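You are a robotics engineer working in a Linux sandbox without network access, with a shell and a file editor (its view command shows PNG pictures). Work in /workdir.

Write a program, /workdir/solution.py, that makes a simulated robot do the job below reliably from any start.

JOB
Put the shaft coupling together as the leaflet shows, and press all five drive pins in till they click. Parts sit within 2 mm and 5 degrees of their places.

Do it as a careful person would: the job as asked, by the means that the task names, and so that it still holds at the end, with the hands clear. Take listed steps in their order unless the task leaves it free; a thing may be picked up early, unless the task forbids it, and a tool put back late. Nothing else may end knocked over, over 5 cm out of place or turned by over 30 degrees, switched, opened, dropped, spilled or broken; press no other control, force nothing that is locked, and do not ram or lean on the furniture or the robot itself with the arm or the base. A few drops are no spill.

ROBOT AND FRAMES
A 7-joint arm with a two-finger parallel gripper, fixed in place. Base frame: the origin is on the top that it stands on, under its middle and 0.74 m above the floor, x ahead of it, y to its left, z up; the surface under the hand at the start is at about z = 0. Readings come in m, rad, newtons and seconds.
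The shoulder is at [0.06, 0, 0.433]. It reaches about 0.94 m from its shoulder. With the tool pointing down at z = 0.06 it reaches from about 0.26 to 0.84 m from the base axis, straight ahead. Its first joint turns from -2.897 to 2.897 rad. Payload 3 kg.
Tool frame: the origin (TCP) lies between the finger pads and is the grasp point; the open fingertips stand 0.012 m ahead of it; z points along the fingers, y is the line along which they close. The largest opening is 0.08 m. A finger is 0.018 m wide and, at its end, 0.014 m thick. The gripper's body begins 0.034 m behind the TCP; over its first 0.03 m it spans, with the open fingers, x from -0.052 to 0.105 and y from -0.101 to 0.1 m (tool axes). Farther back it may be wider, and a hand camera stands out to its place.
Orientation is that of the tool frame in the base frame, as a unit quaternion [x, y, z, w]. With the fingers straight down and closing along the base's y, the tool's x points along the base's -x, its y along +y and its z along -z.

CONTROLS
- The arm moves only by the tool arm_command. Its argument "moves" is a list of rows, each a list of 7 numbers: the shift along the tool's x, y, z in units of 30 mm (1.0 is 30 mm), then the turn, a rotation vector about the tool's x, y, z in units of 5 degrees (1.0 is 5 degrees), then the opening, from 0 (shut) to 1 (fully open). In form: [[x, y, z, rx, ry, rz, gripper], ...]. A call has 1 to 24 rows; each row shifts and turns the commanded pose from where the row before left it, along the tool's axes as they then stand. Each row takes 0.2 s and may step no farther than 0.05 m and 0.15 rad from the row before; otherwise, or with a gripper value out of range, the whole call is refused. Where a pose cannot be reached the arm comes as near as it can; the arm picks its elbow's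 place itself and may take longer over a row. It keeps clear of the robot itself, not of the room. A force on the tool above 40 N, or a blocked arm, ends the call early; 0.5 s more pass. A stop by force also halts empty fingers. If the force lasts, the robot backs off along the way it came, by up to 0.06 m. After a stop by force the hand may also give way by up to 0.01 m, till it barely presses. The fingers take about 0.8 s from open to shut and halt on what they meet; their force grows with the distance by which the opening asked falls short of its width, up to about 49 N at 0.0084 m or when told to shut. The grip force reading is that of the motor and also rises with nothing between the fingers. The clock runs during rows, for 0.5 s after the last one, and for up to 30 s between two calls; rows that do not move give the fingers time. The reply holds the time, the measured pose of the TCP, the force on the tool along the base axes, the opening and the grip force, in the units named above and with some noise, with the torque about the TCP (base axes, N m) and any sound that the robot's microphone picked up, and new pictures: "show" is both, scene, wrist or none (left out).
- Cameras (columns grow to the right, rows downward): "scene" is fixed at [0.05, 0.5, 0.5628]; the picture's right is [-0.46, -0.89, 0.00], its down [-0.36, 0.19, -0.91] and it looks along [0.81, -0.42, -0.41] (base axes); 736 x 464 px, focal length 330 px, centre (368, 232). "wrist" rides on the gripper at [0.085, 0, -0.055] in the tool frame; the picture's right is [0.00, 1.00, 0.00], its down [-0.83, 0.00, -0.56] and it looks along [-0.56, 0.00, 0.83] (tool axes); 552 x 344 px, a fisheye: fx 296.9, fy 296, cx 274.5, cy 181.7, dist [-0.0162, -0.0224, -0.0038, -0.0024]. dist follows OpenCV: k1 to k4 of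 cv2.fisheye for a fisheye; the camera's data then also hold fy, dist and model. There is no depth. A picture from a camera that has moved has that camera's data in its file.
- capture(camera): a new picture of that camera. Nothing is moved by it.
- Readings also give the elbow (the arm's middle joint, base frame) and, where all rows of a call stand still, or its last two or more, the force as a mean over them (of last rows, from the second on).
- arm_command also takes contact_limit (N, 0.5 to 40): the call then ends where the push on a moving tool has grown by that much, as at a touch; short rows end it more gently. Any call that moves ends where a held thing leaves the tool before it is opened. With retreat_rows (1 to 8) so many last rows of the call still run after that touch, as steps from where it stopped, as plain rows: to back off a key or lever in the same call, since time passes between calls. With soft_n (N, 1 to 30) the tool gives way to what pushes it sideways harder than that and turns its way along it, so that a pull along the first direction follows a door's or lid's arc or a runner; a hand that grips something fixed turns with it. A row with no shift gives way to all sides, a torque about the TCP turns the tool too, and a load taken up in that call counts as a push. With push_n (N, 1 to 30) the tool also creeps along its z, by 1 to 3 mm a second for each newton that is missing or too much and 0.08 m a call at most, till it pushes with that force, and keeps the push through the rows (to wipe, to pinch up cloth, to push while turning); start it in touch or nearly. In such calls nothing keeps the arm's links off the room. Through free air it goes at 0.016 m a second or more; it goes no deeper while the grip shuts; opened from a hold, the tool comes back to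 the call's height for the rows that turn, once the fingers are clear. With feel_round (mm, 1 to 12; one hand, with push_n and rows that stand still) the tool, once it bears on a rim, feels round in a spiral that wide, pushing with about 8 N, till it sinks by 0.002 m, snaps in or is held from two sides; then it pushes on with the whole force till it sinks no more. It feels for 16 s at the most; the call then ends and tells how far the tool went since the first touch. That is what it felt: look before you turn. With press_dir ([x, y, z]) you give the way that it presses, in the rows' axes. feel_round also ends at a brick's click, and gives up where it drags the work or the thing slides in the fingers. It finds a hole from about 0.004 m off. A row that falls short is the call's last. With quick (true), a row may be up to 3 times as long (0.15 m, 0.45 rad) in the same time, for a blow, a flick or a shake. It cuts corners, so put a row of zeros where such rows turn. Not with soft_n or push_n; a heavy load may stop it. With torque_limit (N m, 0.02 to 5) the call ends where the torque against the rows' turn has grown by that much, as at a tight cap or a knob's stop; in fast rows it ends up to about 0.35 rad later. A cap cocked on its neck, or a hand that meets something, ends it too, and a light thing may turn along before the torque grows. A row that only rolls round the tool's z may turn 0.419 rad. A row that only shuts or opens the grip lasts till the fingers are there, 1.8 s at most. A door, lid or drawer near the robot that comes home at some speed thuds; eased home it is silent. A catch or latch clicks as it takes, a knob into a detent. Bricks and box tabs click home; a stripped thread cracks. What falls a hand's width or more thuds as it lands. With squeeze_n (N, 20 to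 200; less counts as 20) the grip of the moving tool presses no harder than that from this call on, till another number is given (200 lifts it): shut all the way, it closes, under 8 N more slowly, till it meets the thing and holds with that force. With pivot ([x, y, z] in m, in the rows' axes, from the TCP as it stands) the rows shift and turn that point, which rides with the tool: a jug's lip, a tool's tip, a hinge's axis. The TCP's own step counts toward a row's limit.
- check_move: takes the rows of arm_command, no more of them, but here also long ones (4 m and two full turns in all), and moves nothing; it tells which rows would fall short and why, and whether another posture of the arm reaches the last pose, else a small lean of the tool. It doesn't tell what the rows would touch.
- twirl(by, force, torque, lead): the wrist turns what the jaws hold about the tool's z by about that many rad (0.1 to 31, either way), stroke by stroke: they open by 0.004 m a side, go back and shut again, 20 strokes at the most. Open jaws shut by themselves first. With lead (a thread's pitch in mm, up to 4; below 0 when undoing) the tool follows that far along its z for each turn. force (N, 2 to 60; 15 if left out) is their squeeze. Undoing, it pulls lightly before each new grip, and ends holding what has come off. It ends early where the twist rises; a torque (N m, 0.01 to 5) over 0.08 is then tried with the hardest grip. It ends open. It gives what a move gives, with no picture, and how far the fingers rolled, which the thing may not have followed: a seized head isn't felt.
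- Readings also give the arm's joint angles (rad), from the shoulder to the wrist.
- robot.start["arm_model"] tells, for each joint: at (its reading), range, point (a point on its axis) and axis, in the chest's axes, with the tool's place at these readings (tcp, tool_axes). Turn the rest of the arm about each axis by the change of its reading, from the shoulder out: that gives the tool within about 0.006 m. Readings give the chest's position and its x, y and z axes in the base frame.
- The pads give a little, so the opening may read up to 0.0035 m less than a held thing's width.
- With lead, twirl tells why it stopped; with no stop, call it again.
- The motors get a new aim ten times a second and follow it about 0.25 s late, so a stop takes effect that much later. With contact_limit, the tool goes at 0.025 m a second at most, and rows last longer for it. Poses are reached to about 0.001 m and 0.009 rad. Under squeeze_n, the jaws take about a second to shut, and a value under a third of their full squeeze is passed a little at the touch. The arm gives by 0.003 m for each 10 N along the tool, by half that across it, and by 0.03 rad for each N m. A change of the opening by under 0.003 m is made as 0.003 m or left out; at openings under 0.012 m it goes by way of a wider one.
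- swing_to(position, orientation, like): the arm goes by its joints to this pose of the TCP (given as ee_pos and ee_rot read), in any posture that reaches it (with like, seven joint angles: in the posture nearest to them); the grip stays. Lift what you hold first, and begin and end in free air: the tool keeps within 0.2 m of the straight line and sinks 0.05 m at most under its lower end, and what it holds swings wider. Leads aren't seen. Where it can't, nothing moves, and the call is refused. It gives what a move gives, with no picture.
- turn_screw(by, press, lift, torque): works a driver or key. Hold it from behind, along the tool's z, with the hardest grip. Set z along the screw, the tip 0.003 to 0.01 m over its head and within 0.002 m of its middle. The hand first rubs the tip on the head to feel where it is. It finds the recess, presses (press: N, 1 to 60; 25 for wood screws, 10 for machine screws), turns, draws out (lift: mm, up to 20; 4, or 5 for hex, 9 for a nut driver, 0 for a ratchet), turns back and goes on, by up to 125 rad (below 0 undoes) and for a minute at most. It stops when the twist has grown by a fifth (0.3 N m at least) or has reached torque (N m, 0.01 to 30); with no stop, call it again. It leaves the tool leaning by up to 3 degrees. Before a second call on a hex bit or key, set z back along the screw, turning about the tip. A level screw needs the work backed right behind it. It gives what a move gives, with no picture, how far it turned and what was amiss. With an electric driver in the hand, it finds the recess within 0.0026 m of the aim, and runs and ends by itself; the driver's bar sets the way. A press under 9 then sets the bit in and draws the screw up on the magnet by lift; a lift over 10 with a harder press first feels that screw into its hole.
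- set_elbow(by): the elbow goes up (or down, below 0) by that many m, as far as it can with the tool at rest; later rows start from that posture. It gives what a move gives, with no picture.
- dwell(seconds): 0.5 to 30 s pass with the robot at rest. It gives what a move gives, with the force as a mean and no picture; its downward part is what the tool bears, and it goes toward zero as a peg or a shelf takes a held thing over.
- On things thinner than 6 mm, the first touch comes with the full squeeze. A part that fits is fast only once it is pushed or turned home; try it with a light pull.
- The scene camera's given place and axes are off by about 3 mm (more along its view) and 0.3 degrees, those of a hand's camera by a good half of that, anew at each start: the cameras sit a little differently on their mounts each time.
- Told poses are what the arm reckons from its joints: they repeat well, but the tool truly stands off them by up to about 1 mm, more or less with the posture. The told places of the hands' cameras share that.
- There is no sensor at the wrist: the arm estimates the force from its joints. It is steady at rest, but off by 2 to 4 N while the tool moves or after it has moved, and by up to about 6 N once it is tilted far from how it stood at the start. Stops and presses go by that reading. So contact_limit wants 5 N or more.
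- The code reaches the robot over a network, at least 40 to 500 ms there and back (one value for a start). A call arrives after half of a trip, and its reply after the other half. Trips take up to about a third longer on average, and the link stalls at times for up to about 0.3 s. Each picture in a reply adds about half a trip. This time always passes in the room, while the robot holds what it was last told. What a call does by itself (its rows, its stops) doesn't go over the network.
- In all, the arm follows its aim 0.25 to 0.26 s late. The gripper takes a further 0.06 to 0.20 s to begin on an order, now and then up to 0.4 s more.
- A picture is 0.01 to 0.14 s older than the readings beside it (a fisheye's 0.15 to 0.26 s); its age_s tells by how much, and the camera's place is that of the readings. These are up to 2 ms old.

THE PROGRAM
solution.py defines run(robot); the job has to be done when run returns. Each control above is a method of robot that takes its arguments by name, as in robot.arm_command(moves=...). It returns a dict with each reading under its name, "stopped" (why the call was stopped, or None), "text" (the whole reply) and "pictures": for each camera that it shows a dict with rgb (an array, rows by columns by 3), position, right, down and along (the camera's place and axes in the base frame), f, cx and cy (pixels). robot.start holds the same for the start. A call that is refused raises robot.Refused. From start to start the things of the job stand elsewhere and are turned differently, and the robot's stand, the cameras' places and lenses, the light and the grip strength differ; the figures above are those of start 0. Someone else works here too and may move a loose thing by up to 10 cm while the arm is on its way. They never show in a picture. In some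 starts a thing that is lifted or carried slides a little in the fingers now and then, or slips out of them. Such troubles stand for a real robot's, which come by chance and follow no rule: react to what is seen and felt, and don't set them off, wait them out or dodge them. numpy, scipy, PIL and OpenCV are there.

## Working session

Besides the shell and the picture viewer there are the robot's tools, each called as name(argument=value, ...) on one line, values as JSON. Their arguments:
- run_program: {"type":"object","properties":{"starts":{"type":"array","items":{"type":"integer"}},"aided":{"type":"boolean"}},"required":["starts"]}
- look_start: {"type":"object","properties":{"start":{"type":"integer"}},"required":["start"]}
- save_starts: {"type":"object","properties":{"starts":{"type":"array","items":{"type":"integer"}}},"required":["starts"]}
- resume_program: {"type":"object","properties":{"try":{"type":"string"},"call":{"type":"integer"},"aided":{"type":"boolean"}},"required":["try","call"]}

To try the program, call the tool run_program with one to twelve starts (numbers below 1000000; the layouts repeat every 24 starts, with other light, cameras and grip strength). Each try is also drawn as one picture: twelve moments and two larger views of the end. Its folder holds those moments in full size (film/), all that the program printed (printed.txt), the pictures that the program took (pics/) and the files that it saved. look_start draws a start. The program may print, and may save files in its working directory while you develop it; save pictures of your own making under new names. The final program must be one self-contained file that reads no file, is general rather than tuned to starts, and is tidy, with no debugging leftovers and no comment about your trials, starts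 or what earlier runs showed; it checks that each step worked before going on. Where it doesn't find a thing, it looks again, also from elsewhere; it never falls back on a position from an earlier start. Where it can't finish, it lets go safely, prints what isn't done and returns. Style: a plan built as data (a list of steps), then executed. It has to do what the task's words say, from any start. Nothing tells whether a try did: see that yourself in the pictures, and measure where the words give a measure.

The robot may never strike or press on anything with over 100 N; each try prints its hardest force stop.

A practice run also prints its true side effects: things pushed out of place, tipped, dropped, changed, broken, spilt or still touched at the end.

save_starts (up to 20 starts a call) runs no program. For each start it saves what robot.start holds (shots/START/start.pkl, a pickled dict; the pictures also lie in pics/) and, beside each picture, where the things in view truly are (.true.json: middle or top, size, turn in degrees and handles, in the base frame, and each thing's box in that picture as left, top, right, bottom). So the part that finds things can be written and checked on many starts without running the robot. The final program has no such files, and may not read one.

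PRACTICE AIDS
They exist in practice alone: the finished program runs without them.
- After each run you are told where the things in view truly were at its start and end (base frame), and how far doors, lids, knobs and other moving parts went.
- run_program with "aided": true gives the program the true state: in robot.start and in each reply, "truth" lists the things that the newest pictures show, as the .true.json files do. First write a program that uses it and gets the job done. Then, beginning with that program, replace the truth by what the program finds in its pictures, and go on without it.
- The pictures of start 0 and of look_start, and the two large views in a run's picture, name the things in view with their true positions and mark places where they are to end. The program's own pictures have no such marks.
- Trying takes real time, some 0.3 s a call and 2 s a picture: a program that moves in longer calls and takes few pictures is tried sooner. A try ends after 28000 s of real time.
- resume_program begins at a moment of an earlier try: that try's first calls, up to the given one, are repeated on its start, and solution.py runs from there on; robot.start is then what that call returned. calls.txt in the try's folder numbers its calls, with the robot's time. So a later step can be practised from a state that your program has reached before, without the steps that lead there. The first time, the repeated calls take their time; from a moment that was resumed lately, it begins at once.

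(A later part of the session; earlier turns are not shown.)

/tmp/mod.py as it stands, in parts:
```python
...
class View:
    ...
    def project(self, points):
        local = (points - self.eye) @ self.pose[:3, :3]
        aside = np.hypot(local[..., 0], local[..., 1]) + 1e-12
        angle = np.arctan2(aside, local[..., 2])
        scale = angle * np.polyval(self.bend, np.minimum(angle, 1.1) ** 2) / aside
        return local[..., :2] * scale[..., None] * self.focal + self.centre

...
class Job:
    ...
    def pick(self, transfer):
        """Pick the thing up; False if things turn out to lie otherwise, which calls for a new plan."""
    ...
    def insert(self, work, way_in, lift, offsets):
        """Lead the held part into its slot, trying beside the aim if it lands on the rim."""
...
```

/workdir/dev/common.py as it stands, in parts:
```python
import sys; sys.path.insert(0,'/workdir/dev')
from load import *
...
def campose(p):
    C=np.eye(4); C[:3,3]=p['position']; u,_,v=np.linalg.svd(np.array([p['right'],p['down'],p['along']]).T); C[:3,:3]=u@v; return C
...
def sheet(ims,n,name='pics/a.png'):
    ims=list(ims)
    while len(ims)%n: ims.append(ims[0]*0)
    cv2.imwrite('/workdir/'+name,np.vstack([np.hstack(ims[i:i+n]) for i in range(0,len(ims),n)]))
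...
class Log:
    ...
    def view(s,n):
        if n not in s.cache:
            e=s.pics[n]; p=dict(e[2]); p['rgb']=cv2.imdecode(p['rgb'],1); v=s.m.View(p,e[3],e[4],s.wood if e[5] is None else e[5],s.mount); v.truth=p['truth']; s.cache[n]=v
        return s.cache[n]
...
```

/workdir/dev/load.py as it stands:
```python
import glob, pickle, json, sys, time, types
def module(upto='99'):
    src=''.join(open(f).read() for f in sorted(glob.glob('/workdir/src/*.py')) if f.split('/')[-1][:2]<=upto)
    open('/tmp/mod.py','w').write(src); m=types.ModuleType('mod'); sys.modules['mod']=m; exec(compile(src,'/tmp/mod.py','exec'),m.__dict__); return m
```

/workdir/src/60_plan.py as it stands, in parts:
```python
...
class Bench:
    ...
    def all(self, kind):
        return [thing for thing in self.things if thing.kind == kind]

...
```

```bash
cd /workdir/dev && export OMP_NUM_THREADS=1; cat > /tmp/v2.py <<'EOF'
import sys; sys.path.insert(0,'/workdir/dev')
from common import *
m=module('70'); globals().update(m.__dict__)
ims=[]
for run,c,pat in (('025_start35',[0.476,0.095,0.018],'pin'),('025_start33',[0.613,0.34,0.026],'alloy'),('025_start41',[0.494,0.353,0.043],'alloy')):
    L=Log(m,run); ns=sorted(L.pics)[-45:]; c=np.array(c); r=[]
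    for n in ns:
        e=L.pics[n]; C=campose(e[2]); d=c-C[:3,3]; cs=d@C[:3,2]/np.linalg.norm(d)
        if cs>.78: r.append((np.linalg.norm(d)+0.3*np.linalg.norm(d[:2]),n))
    r.sort(); pick=[r[0][1]]
    for _,n in r:
        if len(pick)<3 and all(np.linalg.norm(campose(L.pics[n][2])[:3,3]-campose(L.pics[k][2])[:3,3])>.1 for k in pick): pick.append(n)
    for n in pick:
        v=L.view(n); dist=np.linalg.norm(v.eye-c); sc=dist*(10 if pat=='pin' else 6.5); p=(v.project(c)*sc).astype(int); im=cv2.resize(np.clip(v.rgb[...,::-1]*(110/np.median(v.rgb[...,1])),0,255).astype(np.uint8),None,fx=sc,fy=sc)
        im=cv2.copyMakeBorder(im,170,170,170,170,0); im=im[p[1]:p[1]+340,p[0]:p[0]+340].copy(); cv2.putText(im,f'{n} {dist:.2f}',(3,18),0,.6,(255,255,255)); ims.append(im)
    while len(ims)%3: ims.append(ims[0]*0)
sheet(ims,3)
EOF
python /tmp/v2.py
```

```text
(no output)
```

View /workdir/pics/a.png

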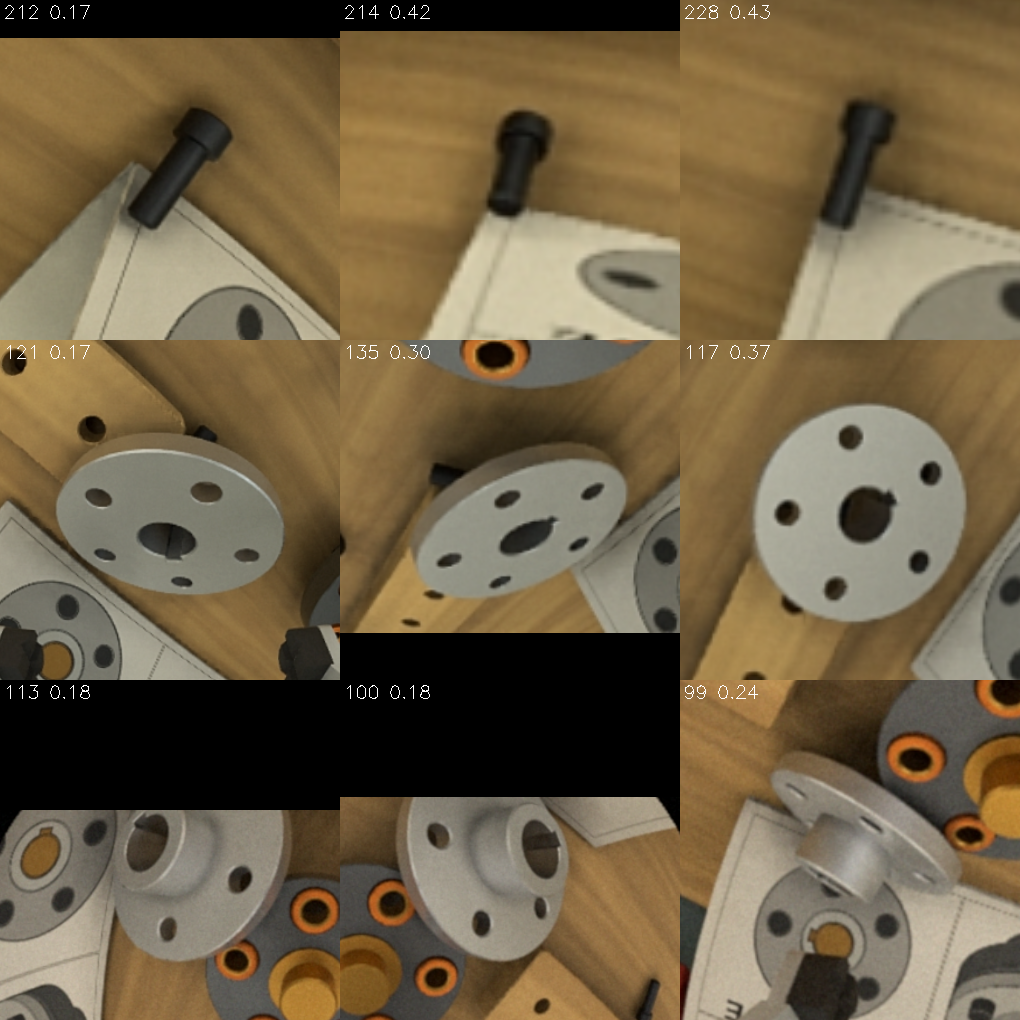

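```bash
cd /workdir && cat build.sh && wc -l src/*.py && cat src/10_shapes.py src/20_view.py
```

```text
#!/bin/sh
# ./build.sh [dev]  -> solution.py (dev: with tracing to trace.txt / log.pkl in the try's folder)
cd /workdir && cat src/*.py > solution.py && if [ "$1" = dev ]; then cat dev/debug.py >> solution.py; fi && python -m py_compile solution.py && rm -rf __pycache__
  236 src/10_shapes.py
  102 src/20_view.py
  128 src/30_fit.py
  217 src/40_find.py
  158 src/50_arm.py
  459 src/60_plan.py
  602 src/70_job.py
 1902 total
"""Assembles the pin-and-bush shaft coupling in the order of its leaflet.

The wrist camera maps the bench and then measures every part, and the hole it goes into, by
fitting the part's outline to the edges in a close picture. A small planner chooses grips and arm
postures that keep clear of everything on the map. Pins lie flat, so they are picked with the hand
leaning one way and set into a hole with it leaning the other way. Units: metres, radians, newtons.
"""
from contextlib import suppress
from dataclasses import dataclass, field, replace
from itertools import product

import cv2
import numpy as np
from scipy.spatial.transform import Rotation

DEG = np.pi / 180
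UP = np.array([0.0, 0.0, 1.0])


class Setback(Exception):
    """A step didn't work out; it may be tried again after a new look."""


class Refusal(Setback):
    """The robot wouldn't take a call, and nothing moved."""


class Impasse(Setback):
    """There is no way to a posture from where the arm is."""


# ---------------------------------------------------------------------------------------------
# Poses (4 x 4 matrices, or stacks of them)
# ---------------------------------------------------------------------------------------------

def shift(x=0.0, y=0.0, z=0.0):
    x, y, z = np.broadcast_arrays(x, y, z)
    pose = np.tile(np.eye(4), x.shape + (1, 1))
    pose[..., :3, 3] = np.stack([x, y, z], -1)
    return pose


def turn(axis, angle):
    """Rotation about the x (0), y (1) or z (2) axis."""
    angle = np.asarray(angle, float)
    pose = np.tile(np.eye(4), angle.shape + (1, 1))
    i, j = (axis + 1) % 3, (axis + 2) % 3
    pose[..., i, i] = pose[..., j, j] = np.cos(angle)
    pose[..., j, i], pose[..., i, j] = np.sin(angle), -np.sin(angle)
    return pose


def spot(x, y, yaw, z=0.0):
    return shift(x, y, z) @ turn(2, yaw)


def apply(pose, points):
    return np.asarray(points) @ np.swapaxes(pose[..., :3, :3], -1, -2) + pose[..., None, :3, 3]


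def inverse(pose):
    return np.linalg.inv(pose)


def nudge(pose, change, about):
    """The pose, turned about a point by change[3:] and then shifted by change[:3]."""
    motion = np.eye(4)
    motion[:3, :3] = Rotation.from_rotvec(change[3:]).as_matrix()
    motion[:3, 3] = about + change[:3] - motion[:3, :3] @ about
    return motion @ pose


def heading(vector):
    return np.arctan2(vector[..., 1], vector[..., 0])


def wrap(angle, period=2 * np.pi):
    return (angle + period / 2) % period - period / 2


def ring(radius, z, count, phase=0.0, centre=(0.0, 0.0)):
    angle = phase + np.arange(count) * 2 * np.pi / count
    return np.stack([centre[0] + radius * np.cos(angle), centre[1] + radius * np.sin(angle),
                     np.full(count, z)], -1)


def lattice(xs, ys, zs):
    return np.array(list(product(xs, ys, zs)), float)


# ---------------------------------------------------------------------------------------------
# Shapes. A part's origin is the middle of its lower end (a pin's tip) and z runs along its axis.
# The x axis of a coupling half points at its keyway.
# ---------------------------------------------------------------------------------------------

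@dataclass
class Shape:
    drums: list = field(default_factory=list)   # stacked cylinders: (radius, from z, to z, chamfers)
    boxes: list = field(default_factory=list)   # (low corner, high corner)
    holes: list = field(default_factory=list)   # mouths: (x, y, z, radius, +1 facing up or -1 down)
    sink: float = 0.0                           # how far below its mouth a hole's edge shows
    slope: float = 0.0                          # of the axis, when the part lies on the bench
    lying_z: float = 0.0                        # height of the origin then

    @property
    def length(self):
        return self.drums[-1][2] if self.drums else self.boxes[0][1][2]

    def skin(self):
        """Points that span the shape."""
        rings = [ring(r, z, 16) for r, z0, z1, _ in self.drums for z in (z0, z1)]
        return np.vstack(rings + [lattice(*np.linspace(low, high, 5).T) for low, high in self.boxes])


BOLT_CIRCLE = ring(0.040, 0.0, 5)[:, :2]
BLOCK_HOLES = np.stack([np.arange(-2, 3) * 0.052, np.zeros(5)], -1)
STEEL_TOP, POCKET_FLOOR, COLLAR_TOP, SPIGOT, FLANGE, BLOCK_TOP = 0.046, 0.030, 0.050, 0.018, 0.012, 0.026
LEAFLET_HALF_WIDTH, LEAFLET_HEIGHT, LEAFLET_RUN, LEAFLET_DEPTH = 0.21, 0.265, 0.150, 0.193

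SHAPES = {
    "steel": Shape(drums=[(0.030, 0.0, 0.0265, (0.0, 0.0)), (0.056, 0.0265, STEEL_TOP, (0.0003, 0.0003))], sink=0.0008,
                   holes=[(0, 0, STEEL_TOP, 0.0142, 1)] + [(x, y, STEEL_TOP, 0.01145, 1) for x, y in BOLT_CIRCLE]),
    "alloy": Shape(drums=[(0.056, 0.0, FLANGE, (0.0007, 0.0007)), (0.0231, FLANGE, 0.0382, (0.0, 0.0007))], sink=0.0004,
                   holes=[(0, 0, 0.0382, 0.0141, 1)] + [(x, y, FLANGE, 0.0062, 1) for x, y in BOLT_CIRCLE]),
    "plug": Shape(drums=[(0.014, 0.0, 0.018, (0.0013, 0.0)), (0.0208, 0.018, 0.022, (0.0003, 0.0003)),
                         (0.014, 0.022, 0.040, (0.0, 0.0013))], slope=0.38, lying_z=0.0125),
    "bush": Shape(drums=[(0.0109, 0.0, 0.0201, (0.0013, 0.0013))], sink=0.0011, lying_z=0.011,
                  holes=[(0, 0, 0.0201, 0.0061, 1), (0, 0, 0.0, 0.0061, -1)]),
    "pin": Shape(drums=[(0.0058, 0.0, 0.032, (0.0016, 0.0)), (0.0087, 0.032, 0.043, (0.0004, 0.0007))],
                 slope=0.098, lying_z=0.0057),
    "block": Shape(boxes=[((-0.136, -0.032, 0.0), (0.136, 0.032, BLOCK_TOP))],
                   holes=[(x, y, BLOCK_TOP, 0.0065, 1) for x, y in BLOCK_HOLES]),
}
STAND = Shape(boxes=[((-0.19, -0.145, 0.068), (0.152, 0.222, 0.10))])
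LEAFLET_SKIN = np.array([[x, y * LEAFLET_HALF_WIDTH, z] for y in np.linspace(-1, 1, 9) for x, z in
                         [(0, 0), (LEAFLET_RUN / 2, LEAFLET_HEIGHT / 2), (LEAFLET_RUN, LEAFLET_HEIGHT),
                          (LEAFLET_DEPTH, 0)]])


def laid_down(kind):
    """Pose of a lying part in the frame of its spot: its middle over the origin, its top end towards +x."""
    shape = SHAPES[kind]
    return shift(-shape.length / 2 * np.cos(shape.slope), 0, shape.lying_z) @ turn(1, np.pi / 2 - shape.slope)


@dataclass(eq=False)
class Thing:
    kind: str
    pose: np.ndarray
    slot: "Slot" = None     # what it sits in; None if it is loose
    done: bool = False
    floor: float = 0.0      # height of what it has fallen on

    @property
    def host(self):
        return self.slot.host if self.slot else None

    @property
    def shape(self):
        return SHAPES[self.kind]

    @property
    def middle(self):
        return self.pose[:3, 3] + self.pose[:3, 2] * self.shape.length / 2

    @property
    def lying(self):
        return abs(self.pose[2, 2]) < 0.7

    @property
    def on_its_head(self):
        return self.pose[2, 2] <= -0.7

    @property
    def yaw(self):
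        return heading(self.pose[:3, 2 if self.lying else 0])

    def rests(self):
        """Poses in which it may have come to rest about here; on top of something it may lean into a hole."""
        here = shift(*self.middle[:2], self.floor)
        yaws = np.arange(0, {"bush": 180, "alloy": 0}.get(self.kind, 360), 20) * DEG
        leans = np.array([0, -25, 25] if self.floor else [0]) * DEG
        lying = [here @ spot(0, 0, yaw, -0.012 * abs(lean)) @ turn(1, lean) @ laid_down(self.kind)
                 for yaw, lean in product(yaws, leans)]
        upright = shift(z=self.shape.length) @ turn(0, np.pi) if self.kind == "pin" else turn(2, self.yaw)
        return lying + [here @ upright]


def shadowed(shape, eye, points, grow):
    """Which points the shape hides from the eye (all in the shape's frame)."""
    rays = points - eye
    rays = np.where(np.abs(rays) < 1e-9, 1e-9, rays)
    hidden = np.zeros(len(points), bool)
    for radius, z0, z1, chamfers in shape.drums:
        slim = grow - (max(chamfers) if grow < 0 else 0)
        a, b = (rays[:, :2] ** 2).sum(1), rays[:, :2] @ eye[:2]
        root = b * b - a * (eye[:2] @ eye[:2] - (radius + slim) ** 2)
        span = np.sqrt(np.maximum(root, 0))
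        ends = np.sort(np.stack([z0 - grow - eye[2], z1 + grow - eye[2]])[:, None] / rays[:, 2], 0)
        enter, leave = np.maximum((-b - span) / a, ends[0]), np.minimum((-b + span) / a, ends[1])
        hidden |= (root > 0) & (np.maximum(enter, 0) < np.minimum(leave, 1))
    for low, high in shape.boxes:
        ends = np.sort(np.stack([np.array(low) - grow - eye, np.array(high) + grow - eye])[:, None] / rays, 0)
        hidden |= np.maximum(ends[0].max(1), 0) < np.minimum(ends[1].min(1), 1)
    return hidden


def outline(shape, eye):
    """Points and tangents of the silhouette and the holes' mouths, seen from the eye (shape's frame)."""
    points, tangents = [], []

    def add_rim(radius, z, centre, wanted):
        count = int(np.clip(radius * 4000, 28, 120))
        rim, outward = ring(radius, z, count, centre=centre), ring(1.0, 0.0, count)
        keep = wanted(((eye - rim) * outward).sum(1), eye[2] - z)
        points.append(rim[keep])
        tangents.append(np.cross(UP, outward[keep]))

    for radius, z0, z1, chamfers in shape.drums:
        for z, sign, chamfer in ((z0, -1, chamfers[0]), (z1, 1, chamfers[1])):
            if chamfer:
                add_rim(radius - chamfer, z, (0, 0), lambda out, up: sign * up * (out + sign * up) < 0)
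                add_rim(radius, z - sign * chamfer, (0, 0), lambda out, up: out * (out + sign * up) < 0)
        distance = np.hypot(*eye[:2])
        if distance > radius * 1.3:
            heights = np.arange(z0 + 0.002, z1 - 0.0015, 0.0015)
            for angle in heading(eye) + np.array([-1, 1]) * np.arccos(radius / distance):
                points.append(lattice([radius * np.cos(angle)], [radius * np.sin(angle)], heights).reshape(-1, 3))
                tangents.append(np.tile(UP, (len(heights), 1)))
    outer = sum(map(len, points))
    for x, y, z, radius, facing in shape.holes:
        add_rim(radius, z, (x, y), lambda out, up: np.full(len(out), facing * up > 0.012))
    points, tangents = np.vstack(points), np.vstack(tangents)
    seen = ~shadowed(shape, eye, points, -0.0002)
    points[outer:, 2] -= np.copysign(shape.sink, eye[2])
    return points[seen], tangents[seen]


# ---------------------------------------------------------------------------------------------
# Pictures
# ---------------------------------------------------------------------------------------------

def log_colour(rgb):
    """Redness, yellowness and brightness, as logarithms: exposure and colour cast only offset them."""
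    red, green, blue = np.moveaxis(np.log(cv2.GaussianBlur(rgb.astype(np.float32), (0, 0), 1.0) + 3), -1, 0)
    return np.stack([red - green, green - blue, green], -1)


def wood_colour(pictures):
    """The bench top's redness and yellowness: the commonest warm colour."""
    colours = np.vstack([log_colour(p["rgb"])[::3, ::3, :2].reshape(-1, 2) for p in pictures])
    warm = colours[(colours[:, 0] > 0.05) & (colours[:, 1] > 0.25)]
    return np.median(warm if len(warm) else colours, 0)


def ramp(values, off, on):
    return np.clip((values - off) / (on - off), 0, 1).astype(np.float32)


def sample(image, pixels):
    """The image's values at any array of pixel positions."""
    flat = np.asarray(pixels, np.float32).reshape(-1, 2)
    padded = np.zeros((-(-max(len(flat), 1) // 512) * 512, 2), np.float32)
    padded[:len(flat)] = flat
    values = cv2.remap(image, padded.reshape(-1, 512, 2), None, cv2.INTER_LINEAR)
    return values.reshape((-1,) + image.shape[2:])[:len(flat)].reshape(pixels.shape[:-1] + image.shape[2:])


class View:
    """A wrist picture with its camera model and its pixels sorted into colour classes."""

    def __init__(self, picture, tool, opening, wood, mount_error):
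        self.tool, self.rgb = tool, picture["rgb"]
        left, _, right = np.linalg.svd(np.array([picture["right"], picture["down"], picture["along"]]).T)
        self.told = shift(*picture["position"])
        self.told[:3, :3] = left @ right
        self.focal = np.array([picture["f"], picture.get("fy", picture["f"])])
        self.centre = np.array([picture["cx"], picture["cy"]])
        self.bend = np.append(np.array(picture["dist"])[::-1], 1.0)
        self.remount(mount_error)

        red, yellow, bright = np.moveaxis(log_colour(self.rgb) - np.append(wood, 0), -1, 0)
        woody = ramp(np.abs(red), 0.13, 0.08) * ramp(np.abs(yellow), 0.24, 0.15)
        bright = bright - np.median(bright[woody > 0.5] if (woody > 0.5).mean() > 0.02 else bright)
        grey, dark = ramp(yellow, -0.15, -0.28), ramp(bright, -0.40, -0.70)
        self.brightness = bright.astype(np.float32)
        self.classes = {
            "wood": woody * ramp(bright, -1.0, -0.7),
            "grey": grey,
            "pale": grey * ramp(bright, -0.15, 0.05),
            "dull": grey * ramp(bright, 0.20, 0.0),
            "black": dark * ramp(yellow, 0.02, -0.12) * ramp(red, 0.12, 0.02),
            "bore": dark * ramp(yellow, -0.18, -0.06),
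            "orange": ramp(red, 0.07, 0.15) * ramp(yellow, 0.0, 0.08),
            "brass": ramp(yellow, 0.12, 0.22) * ramp(red - 0.3 * yellow, 0.13, 0.07),
        }
        mix = np.array([[0.4, 1.0, 0.5], [0.5, -1.0, 0.5], [0.1, 0.0, -1.0]], np.float32)
        self.contrast = self.rgb.astype(np.float32) @ mix / np.float32(np.median(self.rgb[..., 1]) + 10)

        rows, columns = np.indices(bright.shape)
        self.pixels = np.stack([columns, rows], -1).astype(float)
        self.clear = (np.linalg.norm((self.pixels - self.centre) / self.focal, axis=-1) < 0.97).astype(np.float32)
        self.clear[:2] = self.clear[-2:] = self.clear[:, :2] = self.clear[:, -2:] = 0
        for side in (-1, 1):
            for xs, ys, zs in (((-0.0095, 0.0095), (-0.0005, 0.0145), (-0.011, 0.012)),
                               ((-0.011, 0.012), (0.004, 0.029), (-0.045, -0.009))):
                self.cover(self.clear, apply(tool, lattice(xs, side * (opening / 2 + np.array(ys)), zs)), 2)

    def remount(self, mount_error):
        """Allow for the way the camera sits on its mount (a shift and a turn, in the tool's axes)."""
        told = inverse(self.tool) @ self.told
        self.pose = self.tool @ nudge(told, mount_error, told[:3, 3])
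        self.eye = self.pose[:3, 3]

    def project(self, points):
        local = (points - self.eye) @ self.pose[:3, :3]
        aside = np.hypot(local[..., 0], local[..., 1]) + 1e-12
        angle = np.arctan2(aside, local[..., 2])
        scale = angle * np.polyval(self.bend, np.minimum(angle, 1.1) ** 2) / aside
        return local[..., :2] * scale[..., None] * self.focal + self.centre

    def on_plane(self, pixels, z):
        """Where the pixels' rays meet the level plane at height z."""
        offset = (pixels - self.centre) / self.focal
        bent = np.linalg.norm(offset, axis=-1, keepdims=True) + 1e-12
        angle = bent
        for _ in range(6):
            angle = bent / np.polyval(self.bend, np.minimum(angle, 1.1) ** 2)
        rays = np.concatenate([offset * np.sin(angle) / bent, np.cos(angle)], -1) @ self.pose[:3, :3].T
        return self.eye + rays * (z - self.eye[2]) / np.minimum(rays[..., 2:], -1e-3)

    def cover(self, mask, points, margin):
        """Blank, in the mask, the patch that these points span."""
        ahead = (points - self.eye) @ self.pose[:3, 2] > 0
        if ahead.sum() >= 3:
            hull = cv2.convexHull(np.round(self.project(points[ahead])).astype(np.int32))
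            cv2.fillConvexPoly(mask, hull, 0)
            cv2.polylines(mask, [hull], True, 0, 2 * margin)
```

```bash
cd /workdir && cat src/30_fit.py src/40_find.py
```

```text
# ---------------------------------------------------------------------------------------------
# Fine measurement: fitting a thing's outline to the edges in close pictures
# ---------------------------------------------------------------------------------------------

EDGE_STEP = 0.5     # pixels between samples across an edge
EDGE_FLOOR = 0.035  # contrast per pixel below which there is no edge
MOUNT_DOUBT = np.array([0.003] * 3 + [0.2 * DEG] * 3)


class Edges:
    """A thing's visible outline in one view, with the picture's edge strength across it."""

    def __init__(self, view, thing, others, reach):
        local, tangents = outline(thing.shape, apply(inverse(thing.pose), [view.eye])[0])
        points, tangents = apply(thing.pose, local), tangents @ thing.pose[:3, :3].T
        seen = sample(view.clear, view.project(points)) > 0.99
        for other in others:
            back = inverse(other.pose)
            grow = -0.0005 if other is thing.host else 0.0007
            seen &= ~shadowed(other.shape, apply(back, [view.eye])[0], apply(back, points), grow)
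        self.points, tangents = points[seen], tangents[seen]
        self.pixels = view.project(self.points)
        along = view.project(self.points + 1e-4 * tangents) - self.pixels
        along /= np.linalg.norm(along, axis=1, keepdims=True) + 1e-12
        across = along[:, ::-1] * [1, -1]
        # Pixels by which the outline moves across itself, per metre that a point moves.
        self.gain = np.stack([((view.project(self.points + 1e-5 * axis) - self.pixels) * across).sum(1) / 1e-5
                              for axis in np.eye(3)], -1)
        self.offsets = np.arange(-reach, reach + 0.01, EDGE_STEP)
        steps = np.arange(-reach - 1, reach + 1.01, EDGE_STEP)
        line = self.pixels[:, None] + steps[:, None] * across[:, None]
        profile = sum(sample(view.contrast, line + side * along[:, None]) for side in (-1.5, -0.5, 0.5, 1.5)) / 4
        slope = (profile[:, 4:] - profile[:, :-4] + profile[:, 3:-1] - profile[:, 1:-3]) / 3
        self.strength = np.linalg.norm(slope, axis=-1)

    def jacobian(self, about, axes):
        """Pixels of motion across the outline per shift along, and turn about, the given axes."""
        return np.hstack([self.gain @ axes, np.cross(self.points - about, self.gain) @ axes])

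    def nearest(self, spread):
        """Offset of the likeliest edge from each outline point, and how much to trust it."""
        power, rows = self.strength, np.arange(len(self.points))
        peak = (power[:, 1:-1] >= power[:, :-2]) & (power[:, 1:-1] > power[:, 2:])
        merit = peak * power[:, 1:-1] * np.exp(-0.5 * (self.offsets[1:-1] / spread) ** 2)
        best = merit.argmax(1) + 1
        before, top, after = power[rows, best - 1], power[rows, best], power[rows, best + 1]
        fraction = np.clip(0.5 * (after - before) / np.maximum(2 * top - before - after, 1e-9), -0.5, 0.5)
        return self.offsets[best] + EDGE_STEP * fraction, peak.any(1) * ramp(top, EDGE_FLOOR, 3 * EDGE_FLOOR)


def vote(thing, view, others, axes, search):
    """The pose, within the search ranges, at which most of the outline lies on edges."""
    distance = np.linalg.norm(thing.middle - view.eye)
    reach = int(np.clip(1.5 * view.focal[0] * np.max(search[:3]) / distance, 6, 36))
    edges = Edges(view, thing, others, reach)
    if len(edges.points) < 12:
        return thing.pose
    jacobian = edges.jacobian(thing.middle, axes)
    counts = np.clip(search * np.sqrt((jacobian ** 2).mean(0)) / 1.2, 0, 9).round().astype(int)
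    changes = np.array(list(product(*[np.linspace(-s, s, 2 * n + 1) if n else [0.0] for s, n in zip(search, counts)])))
    index = np.clip(np.round((changes @ jacobian.T + reach) / EDGE_STEP).astype(int), 0, len(edges.offsets) - 1)
    merit = np.sqrt(np.minimum(edges.strength, 0.3))[np.arange(len(edges.points)), index].mean(1)
    best = changes[np.argmax(merit * (1 - 0.03 * ((changes / np.maximum(search, 1e-9)) ** 2).sum(1)))]
    return nudge(thing.pose, np.append(axes @ best[:3], axes @ best[3:]), thing.middle)


def fit(thing, views, others, doubt, axes=np.eye(3), search=None, mount_error=None):
    """Fit a copy of the thing to the views. Returns its pose and the share of its outline that was found.

    doubt is how far the pose may be off (standard deviations of shifts along and turns about the
    axes). With mount_error, that array is fitted too, in place.
    """
    trial = Thing(thing.kind, thing.pose, thing.slot)
    if search is not None:
        trial.pose = vote(trial, views[0], others, axes, np.array(search))
    doubt = np.maximum(np.append(doubt, np.zeros(6) if mount_error is None else MOUNT_DOUBT), 1e-7)
    support = 0.0
    for spread in (3.0, 2.5, 2.0, 1.5, 1.2, 1.2, 1.2) if mount_error is None else np.linspace(4, 1.2, 10):
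        rows, offsets, trust = [], [], []
        for view in views:
            edges = Edges(view, trial, others, int(2 * spread + 1))
            offset, weight = edges.nearest(spread)
            rows.append(np.hstack([edges.jacobian(trial.middle, axes), -edges.jacobian(view.eye, view.tool[:3, :3])]))
            offsets.append(offset)
            trust.append(weight)
        rows, offsets, trust = np.vstack(rows) * doubt, np.concatenate(offsets), np.concatenate(trust)
        if len(offsets) < 12:
            return thing.pose, 0.0
        support = float(np.mean((trust > 0) & (np.abs(offsets) < 1.3)))
        turned = Rotation.from_matrix(trial.pose[:3, :3] @ thing.pose[:3, :3].T).as_rotvec()
        drift = np.concatenate([(trial.middle - thing.middle) @ axes, turned @ axes,
                                np.zeros(6) if mount_error is None else mount_error]) / doubt
        drift[doubt <= 1e-7] = 0
        step = np.zeros(12)
        for _ in range(4):
            weight = trust / (1 + ((offsets - rows @ step) / (0.5 * spread)) ** 2) / 1.5 ** 2
            step = np.linalg.solve((rows.T * weight) @ rows + np.eye(12), (rows.T * weight) @ offsets - drift)
        step *= doubt
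        trial.pose = nudge(trial.pose, np.append(axes @ step[:3], axes @ step[3:6]), trial.middle)
        if mount_error is not None:
            mount_error += step[6:]
            for view in views:
                view.remount(mount_error)
    return trial.pose, support


def bolt_circle_turn(thing, views):
    """By how much, within a tenth of a turn, a coupling half's holes are turned from where they are thought."""
    top, total = thing.shape.holes[-1][2], 0j
    for view in views:
        face, circle = (view.project(apply(thing.pose, ring(radius, top, 180))) for radius in (0.054, 0.040))
        plain = np.median(sample(view.contrast, face), 0)
        unlike = np.linalg.norm(sample(view.contrast, circle) - plain, axis=1)
        seen = sample(view.clear, circle)
        unlike -= np.average(unlike, weights=seen + 1e-6)
        total += (seen * unlike * np.exp(5j * np.arange(180) * 2 * DEG)).sum()
    return np.angle(total) / 5


def keyway(thing, views):
    """The turn from a coupling half's x axis to its keyway, a dark notch in the bore; None if in doubt."""
    top, turns = thing.shape.holes[0][2], np.arange(5) * 72 * DEG
    notches = apply(thing.pose @ turn(2, turns), lattice([0.0156, 0.0162, 0.0168], [-0.002, 0, 0.002], [top]))
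    shades = np.mean([sample(view.brightness, view.project(notches)).mean(1) for view in views], 0)
    darkest, next_darkest = np.sort(shades)[:2]
    return turns[shades.argmin()] if next_darkest - darkest > 0.2 else None


# ---------------------------------------------------------------------------------------------
# Finding things: colour patterns, tried wherever their colour shows in pictures from high up
# ---------------------------------------------------------------------------------------------

@dataclass
class Pattern:
    kind: str
    colour: str             # class of the points inside
    inside: np.ndarray      # in the frame of the thing's spot
    border: str             # class that the points outside have ("+...") or lack ("-...")
    outside: np.ndarray
    yaws: np.ndarray
    spacing: float          # between the places tried
    needs: float            # least score
    rest: np.ndarray = field(default_factory=lambda: np.eye(4))   # the thing's pose on its spot

    @property
    def height(self):
        return self.inside[:, 2].mean()

    def raised(self, level):
        return replace(self, inside=self.inside + level * UP, outside=self.outside + level * UP,
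                       rest=shift(z=level) @ self.rest)


def side_view(kind):
    """Points inside and around a lying part."""
    shape, inside, outside = SHAPES[kind], [], []
    for radius, z0, z1, _ in shape.drums:
        heights = np.linspace(z0 + 0.002, z1 - 0.002, max(int((z1 - z0) / 0.004), 1))
        inside.append(lattice([0], np.array([-1, 0, 1]) * (radius - 0.0028), heights))
        outside.append(lattice([0], np.array([-1, 1]) * (radius + 0.0035), heights))
    outside.append(lattice([0], [-0.004, 0, 0.004], [-0.005, shape.length + 0.005]))
    return [apply(laid_down(kind), np.vstack(points)) for points in (inside, outside)]


def round_pattern(kind, colour, inside, outside, needs, spacing=0.004):
    border = "-grey" if colour in ("pale", "dull") else "-" + colour
    return Pattern(kind, colour, np.vstack(inside), border, outside, np.zeros(1), spacing, needs)


def lying_pattern(kind, colour, needs):
    inside, outside = side_view(kind)
    return Pattern(kind, colour, inside, "-" + colour, outside, np.arange(0, 360, 15) * DEG, 0.004, needs,
                   laid_down(kind))


def leaflet_pattern():
    def on_sheet(ys, heights):
        return np.array([[z * LEAFLET_RUN / LEAFLET_HEIGHT, y, z] for y in ys for z in heights])
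    across, edge = np.linspace(-0.2, 0.2, 13), LEAFLET_HALF_WIDTH
    inside = [on_sheet(across, [0.004, 0.01]), on_sheet([-edge + 0.005, edge - 0.005], np.linspace(0.01, 0.12, 8))]
    outside = [lattice([-0.004, -0.012], across, [0]), on_sheet([-edge - 0.006, edge + 0.006], np.linspace(0, 0.06, 8))]
    return Pattern("leaflet", "pale", np.vstack(inside), "+wood", np.vstack(outside), None, 0.012, 0.5)


PATTERNS = {
    "leaflet": leaflet_pattern(),
    "steel": round_pattern("steel", "dull", [ring(0.053, STEEL_TOP, 20), ring(0.025, STEEL_TOP, 10)],
                           ring(0.063, 0.040, 20), 0.5, 0.007),
    "alloy": round_pattern("alloy", "pale", [ring(0.052, FLANGE, 20), ring(0.030, FLANGE, 10)],
                           ring(0.061, 0.008, 20), 0.5, 0.007),
    "block": Pattern("block", "bore", np.vstack([ring(0.003, BLOCK_TOP, 4, centre=c) for c in BLOCK_HOLES]), "+wood",
                     np.vstack([ring(0.012, BLOCK_TOP, 6, centre=c) for c in BLOCK_HOLES]),
                     np.arange(0, 180, 3) * DEG, 0.004, 0.55),
    "plug": round_pattern("plug", "brass", [ring(0.017, 0.021, 12), ring(0.007, 0.036, 6)], ring(0.028, 0.02, 12), 0.6),
    "bush": round_pattern("bush", "orange", [ring(0.0085, 0.018, 12)], ring(0.018, 0.011, 12), 0.5, 0.003),
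    "pin": lying_pattern("pin", "black", 0.5),
    "lying plug": lying_pattern("plug", "brass", 0.6),
    "lying bush": lying_pattern("bush", "orange", 0.5),
}


def shows_top(thing, view):
    """Whether an upright part's colour shows where its top face would be."""
    face = apply(thing.pose, ring(0.8 * thing.shape.drums[-1][0], thing.shape.length, 16))
    colour = "dull" if thing.kind == "pin" else PATTERNS[thing.kind].colour     # a pin's head is shiny
    return sample(view.classes[colour], view.project(face)).mean() > 0.6


class Search:
    """Finds things in a set of views; what has been found is blanked out for the later searches."""

    def __init__(self, views):
        self.views, self.masks = views, [view.clear.copy() for view in views]
        self.blank(STAND.skin(), 4)
        self.blank(np.vstack([ring(0.12, z, 12, centre=(0.05, 0.0)) for z in (0.1, 0.25)]), 4)

    def blank(self, points, margin=1):
        for view, mask in zip(self.views, self.masks):
            view.cover(mask, points, margin)

    def scores(self, pattern, spots):
        """For each (x, y, yaw): how well the pattern fits, near and steep views counting most."""
        points = apply(spot(*spots.T), np.vstack([pattern.inside, pattern.outside]))
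        count = len(pattern.inside)
        match, weight = np.zeros(points.shape[:2]), np.zeros(points.shape[:2])
        for view, mask in zip(self.views, self.masks):
            steep = view.eye[2] / np.hypot(view.eye[2], np.linalg.norm(spots[:, :2] - view.eye[:2], axis=1))
            near = steep > 0.55
            if near.any():
                pixels = view.project(points[near])
                seen = sample(mask, pixels) * steep[near, None] ** 6
                border = sample(view.classes[pattern.border[1:]], pixels[:, count:])
                match[near] += seen * np.hstack([sample(view.classes[pattern.colour], pixels[:, :count]),
                                                 border if pattern.border[0] == "+" else 1 - border])
                weight[near] += seen
        known = np.minimum(weight / 0.03, 1)
        agree = known * match / np.maximum(weight, 1e-9)
        inside, outside = [(agree[:, part].sum(1) + unseen * (1 - known[:, part]).sum(1)) / known[:, part].shape[1]
                           for part, unseen in ((slice(0, count), 0.3), (slice(count, None), 0.6))]
        return inside + outside - 1

    def seeds(self, pattern):
        """Places (x, y, yaw) worth trying."""
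        found = []
        for view, mask in zip(self.views, self.masks):
            likely = (view.classes[pattern.colour] > 0.5) & (mask > 0)
            if pattern.yaws is None:
                likely &= cv2.dilate(view.classes["wood"], np.ones((5, 5))) > 0.5
            pixels = view.pixels[likely]
            places = view.on_plane(pixels, 0.0 if pattern.yaws is None else pattern.height)
            yaws = np.zeros(len(pixels))
            if pattern.yaws is None:    # an edge towards the wood: it faces the way that the wood lies
                wood = cv2.GaussianBlur(view.classes["wood"], (0, 0), 5)
                slope = np.stack(np.gradient(wood)[::-1], -1)[likely]
                slope /= np.linalg.norm(slope, axis=1, keepdims=True) + 1e-9
                yaws = heading(view.on_plane(pixels + slope[:, ::-1] * [1, -1], 0.0) - places) + np.pi / 2
                yaws += np.pi * (np.cos(yaws - heading(view.on_plane(pixels - slope, 0.0) - places)) < 0)
            near = np.linalg.norm(places[:, :2] - view.eye[:2], axis=1) < 1.3 * view.eye[2]
            found.append(np.column_stack([places[:, :2], yaws])[near])
        found = np.vstack(found)
        if pattern.kind in ("steel", "alloy", "bush", "plug") and len(found):    # their middles are hollow
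            radius = np.linalg.norm(pattern.inside[:, :2], axis=1).min()
            found = np.vstack([found[::3] + offset for offset in ring(radius, 0, 4)] + [found])
        found = found[np.unique(np.round(found[:, :2] / pattern.spacing), axis=0, return_index=True)[1]]
        if pattern.yaws is None:
            return found
        return (found[:, None] + lattice([0], [0], pattern.yaws)).reshape(-1, 3)

    def climb(self, pattern, place):
        size = np.linalg.norm(pattern.inside[:, :2], axis=1).max()
        turning = pattern.yaws is None or len(pattern.yaws) > 1
        steps = lattice([0, -1, 1], [0, -1, 1], [0, -1 / size, 1 / size] if turning else [0])
        for stride in pattern.spacing * np.array([1, 1, 0.5, 0.5, 0.5, 0.25, 0.25, 0.12, 0.12]):
            scores = self.scores(pattern, place + steps * stride)
            place = place + steps[scores.argmax()] * stride
        return scores.max(), place

    def find(self, pattern, most, allowed=lambda places: np.ones(len(places), bool)):
        """The poses of up to so many finds, the best first."""
        if most <= 0:
            return []
        seeds = self.seeds(pattern)
        seeds = seeds[allowed(seeds[:, :2])]
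        finds = []
        while len(seeds) and len(finds) < most:
            scores = np.concatenate([self.scores(pattern, seeds[i:i + 4000]) for i in range(0, len(seeds), 4000)])
            order = np.argsort(-scores)[:(scores > pattern.needs - 0.35).sum()][:4000]
            if not len(order):
                break
            seeds = seeds[order]
            score, place = max((self.climb(pattern, seed) for seed in seeds[:5]), key=lambda found: found[0])
            if score < pattern.needs:
                break
            pose = spot(*place) @ pattern.rest
            self.blank(apply(pose, LEAFLET_SKIN if pattern.kind == "leaflet" else SHAPES[pattern.kind].skin()))
            finds.append(pose)
            seeds = seeds[np.linalg.norm(seeds[:, :2] - place[:2], axis=1) > 0.011]
        return finds

    def seen_as_wood(self, points):
        """For each point: whether a view sees wood behind it, and whether any view sees it at all."""
        wood, seen = np.zeros(points.shape[:-1], bool), np.zeros(points.shape[:-1], bool)
        for view, mask in zip(self.views, self.masks):
            pixels = view.project(points)
            steep = np.linalg.norm(points[..., :2] - view.eye[:2], axis=-1) < 1.7 * (view.eye[2] - points[..., 2])
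            here = steep & (sample(mask, pixels) > 0.99)
            wood |= here & (sample(view.classes["wood"], pixels) > 0.5)
            seen |= here
        return wood, seen


CELL, MAP_REACH = 0.005, 1.15
FLOOR_GRID = lattice(*[np.arange(-MAP_REACH, MAP_REACH, CELL)] * 2, [0]).reshape(round(2 * MAP_REACH / CELL), -1, 3)


def map_lookup(grid, places):
    index = np.clip(np.round((places + MAP_REACH) / CELL).astype(int), 0, len(grid) - 1)
    return grid[index[..., 0], index[..., 1]]


def bench_map(search):
    """For each cell of the map, how far it lies inside the bench's edge."""
    wood = cv2.morphologyEx(search.seen_as_wood(FLOOR_GRID)[0].astype(np.uint8), cv2.MORPH_OPEN, np.ones((9, 9)))
    contours = cv2.findContours(wood, cv2.RETR_EXTERNAL, cv2.CHAIN_APPROX_SIMPLE)[0]
    if not contours:
        raise Setback("no bench top in sight")
    bench = np.zeros_like(wood)
    cv2.fillConvexPoly(bench, cv2.convexHull(max(contours, key=cv2.contourArea)), 1)
    return cv2.distanceTransform(bench, cv2.DIST_L2, 5) * CELL


def clutter(search, inland):
    """Whatever else stands on the bench, as posts (x, y, height): each ends where wood shows behind it."""
    wood, seen = search.seen_as_wood(FLOOR_GRID)
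    covered = cv2.morphologyEx((seen & ~wood & (inland > 0.015)).astype(np.uint8), cv2.MORPH_OPEN, np.ones((2, 2)))
    cells = FLOOR_GRID[covered > 0]
    if not len(cells):
        return np.zeros((0, 3))
    levels = np.arange(0.015, 0.26, 0.015)
    free = search.seen_as_wood(cells[:, None] + lattice([0], [0], levels))[0]
    cells[:, 2] = np.where(free.any(1), levels[free.argmax(1)], levels[-1])
    cells = cells[np.argsort(-cells[:, 2])]
    return cells[np.unique(np.round(cells[:, :2] / 0.02), axis=0, return_index=True)[1]]
```

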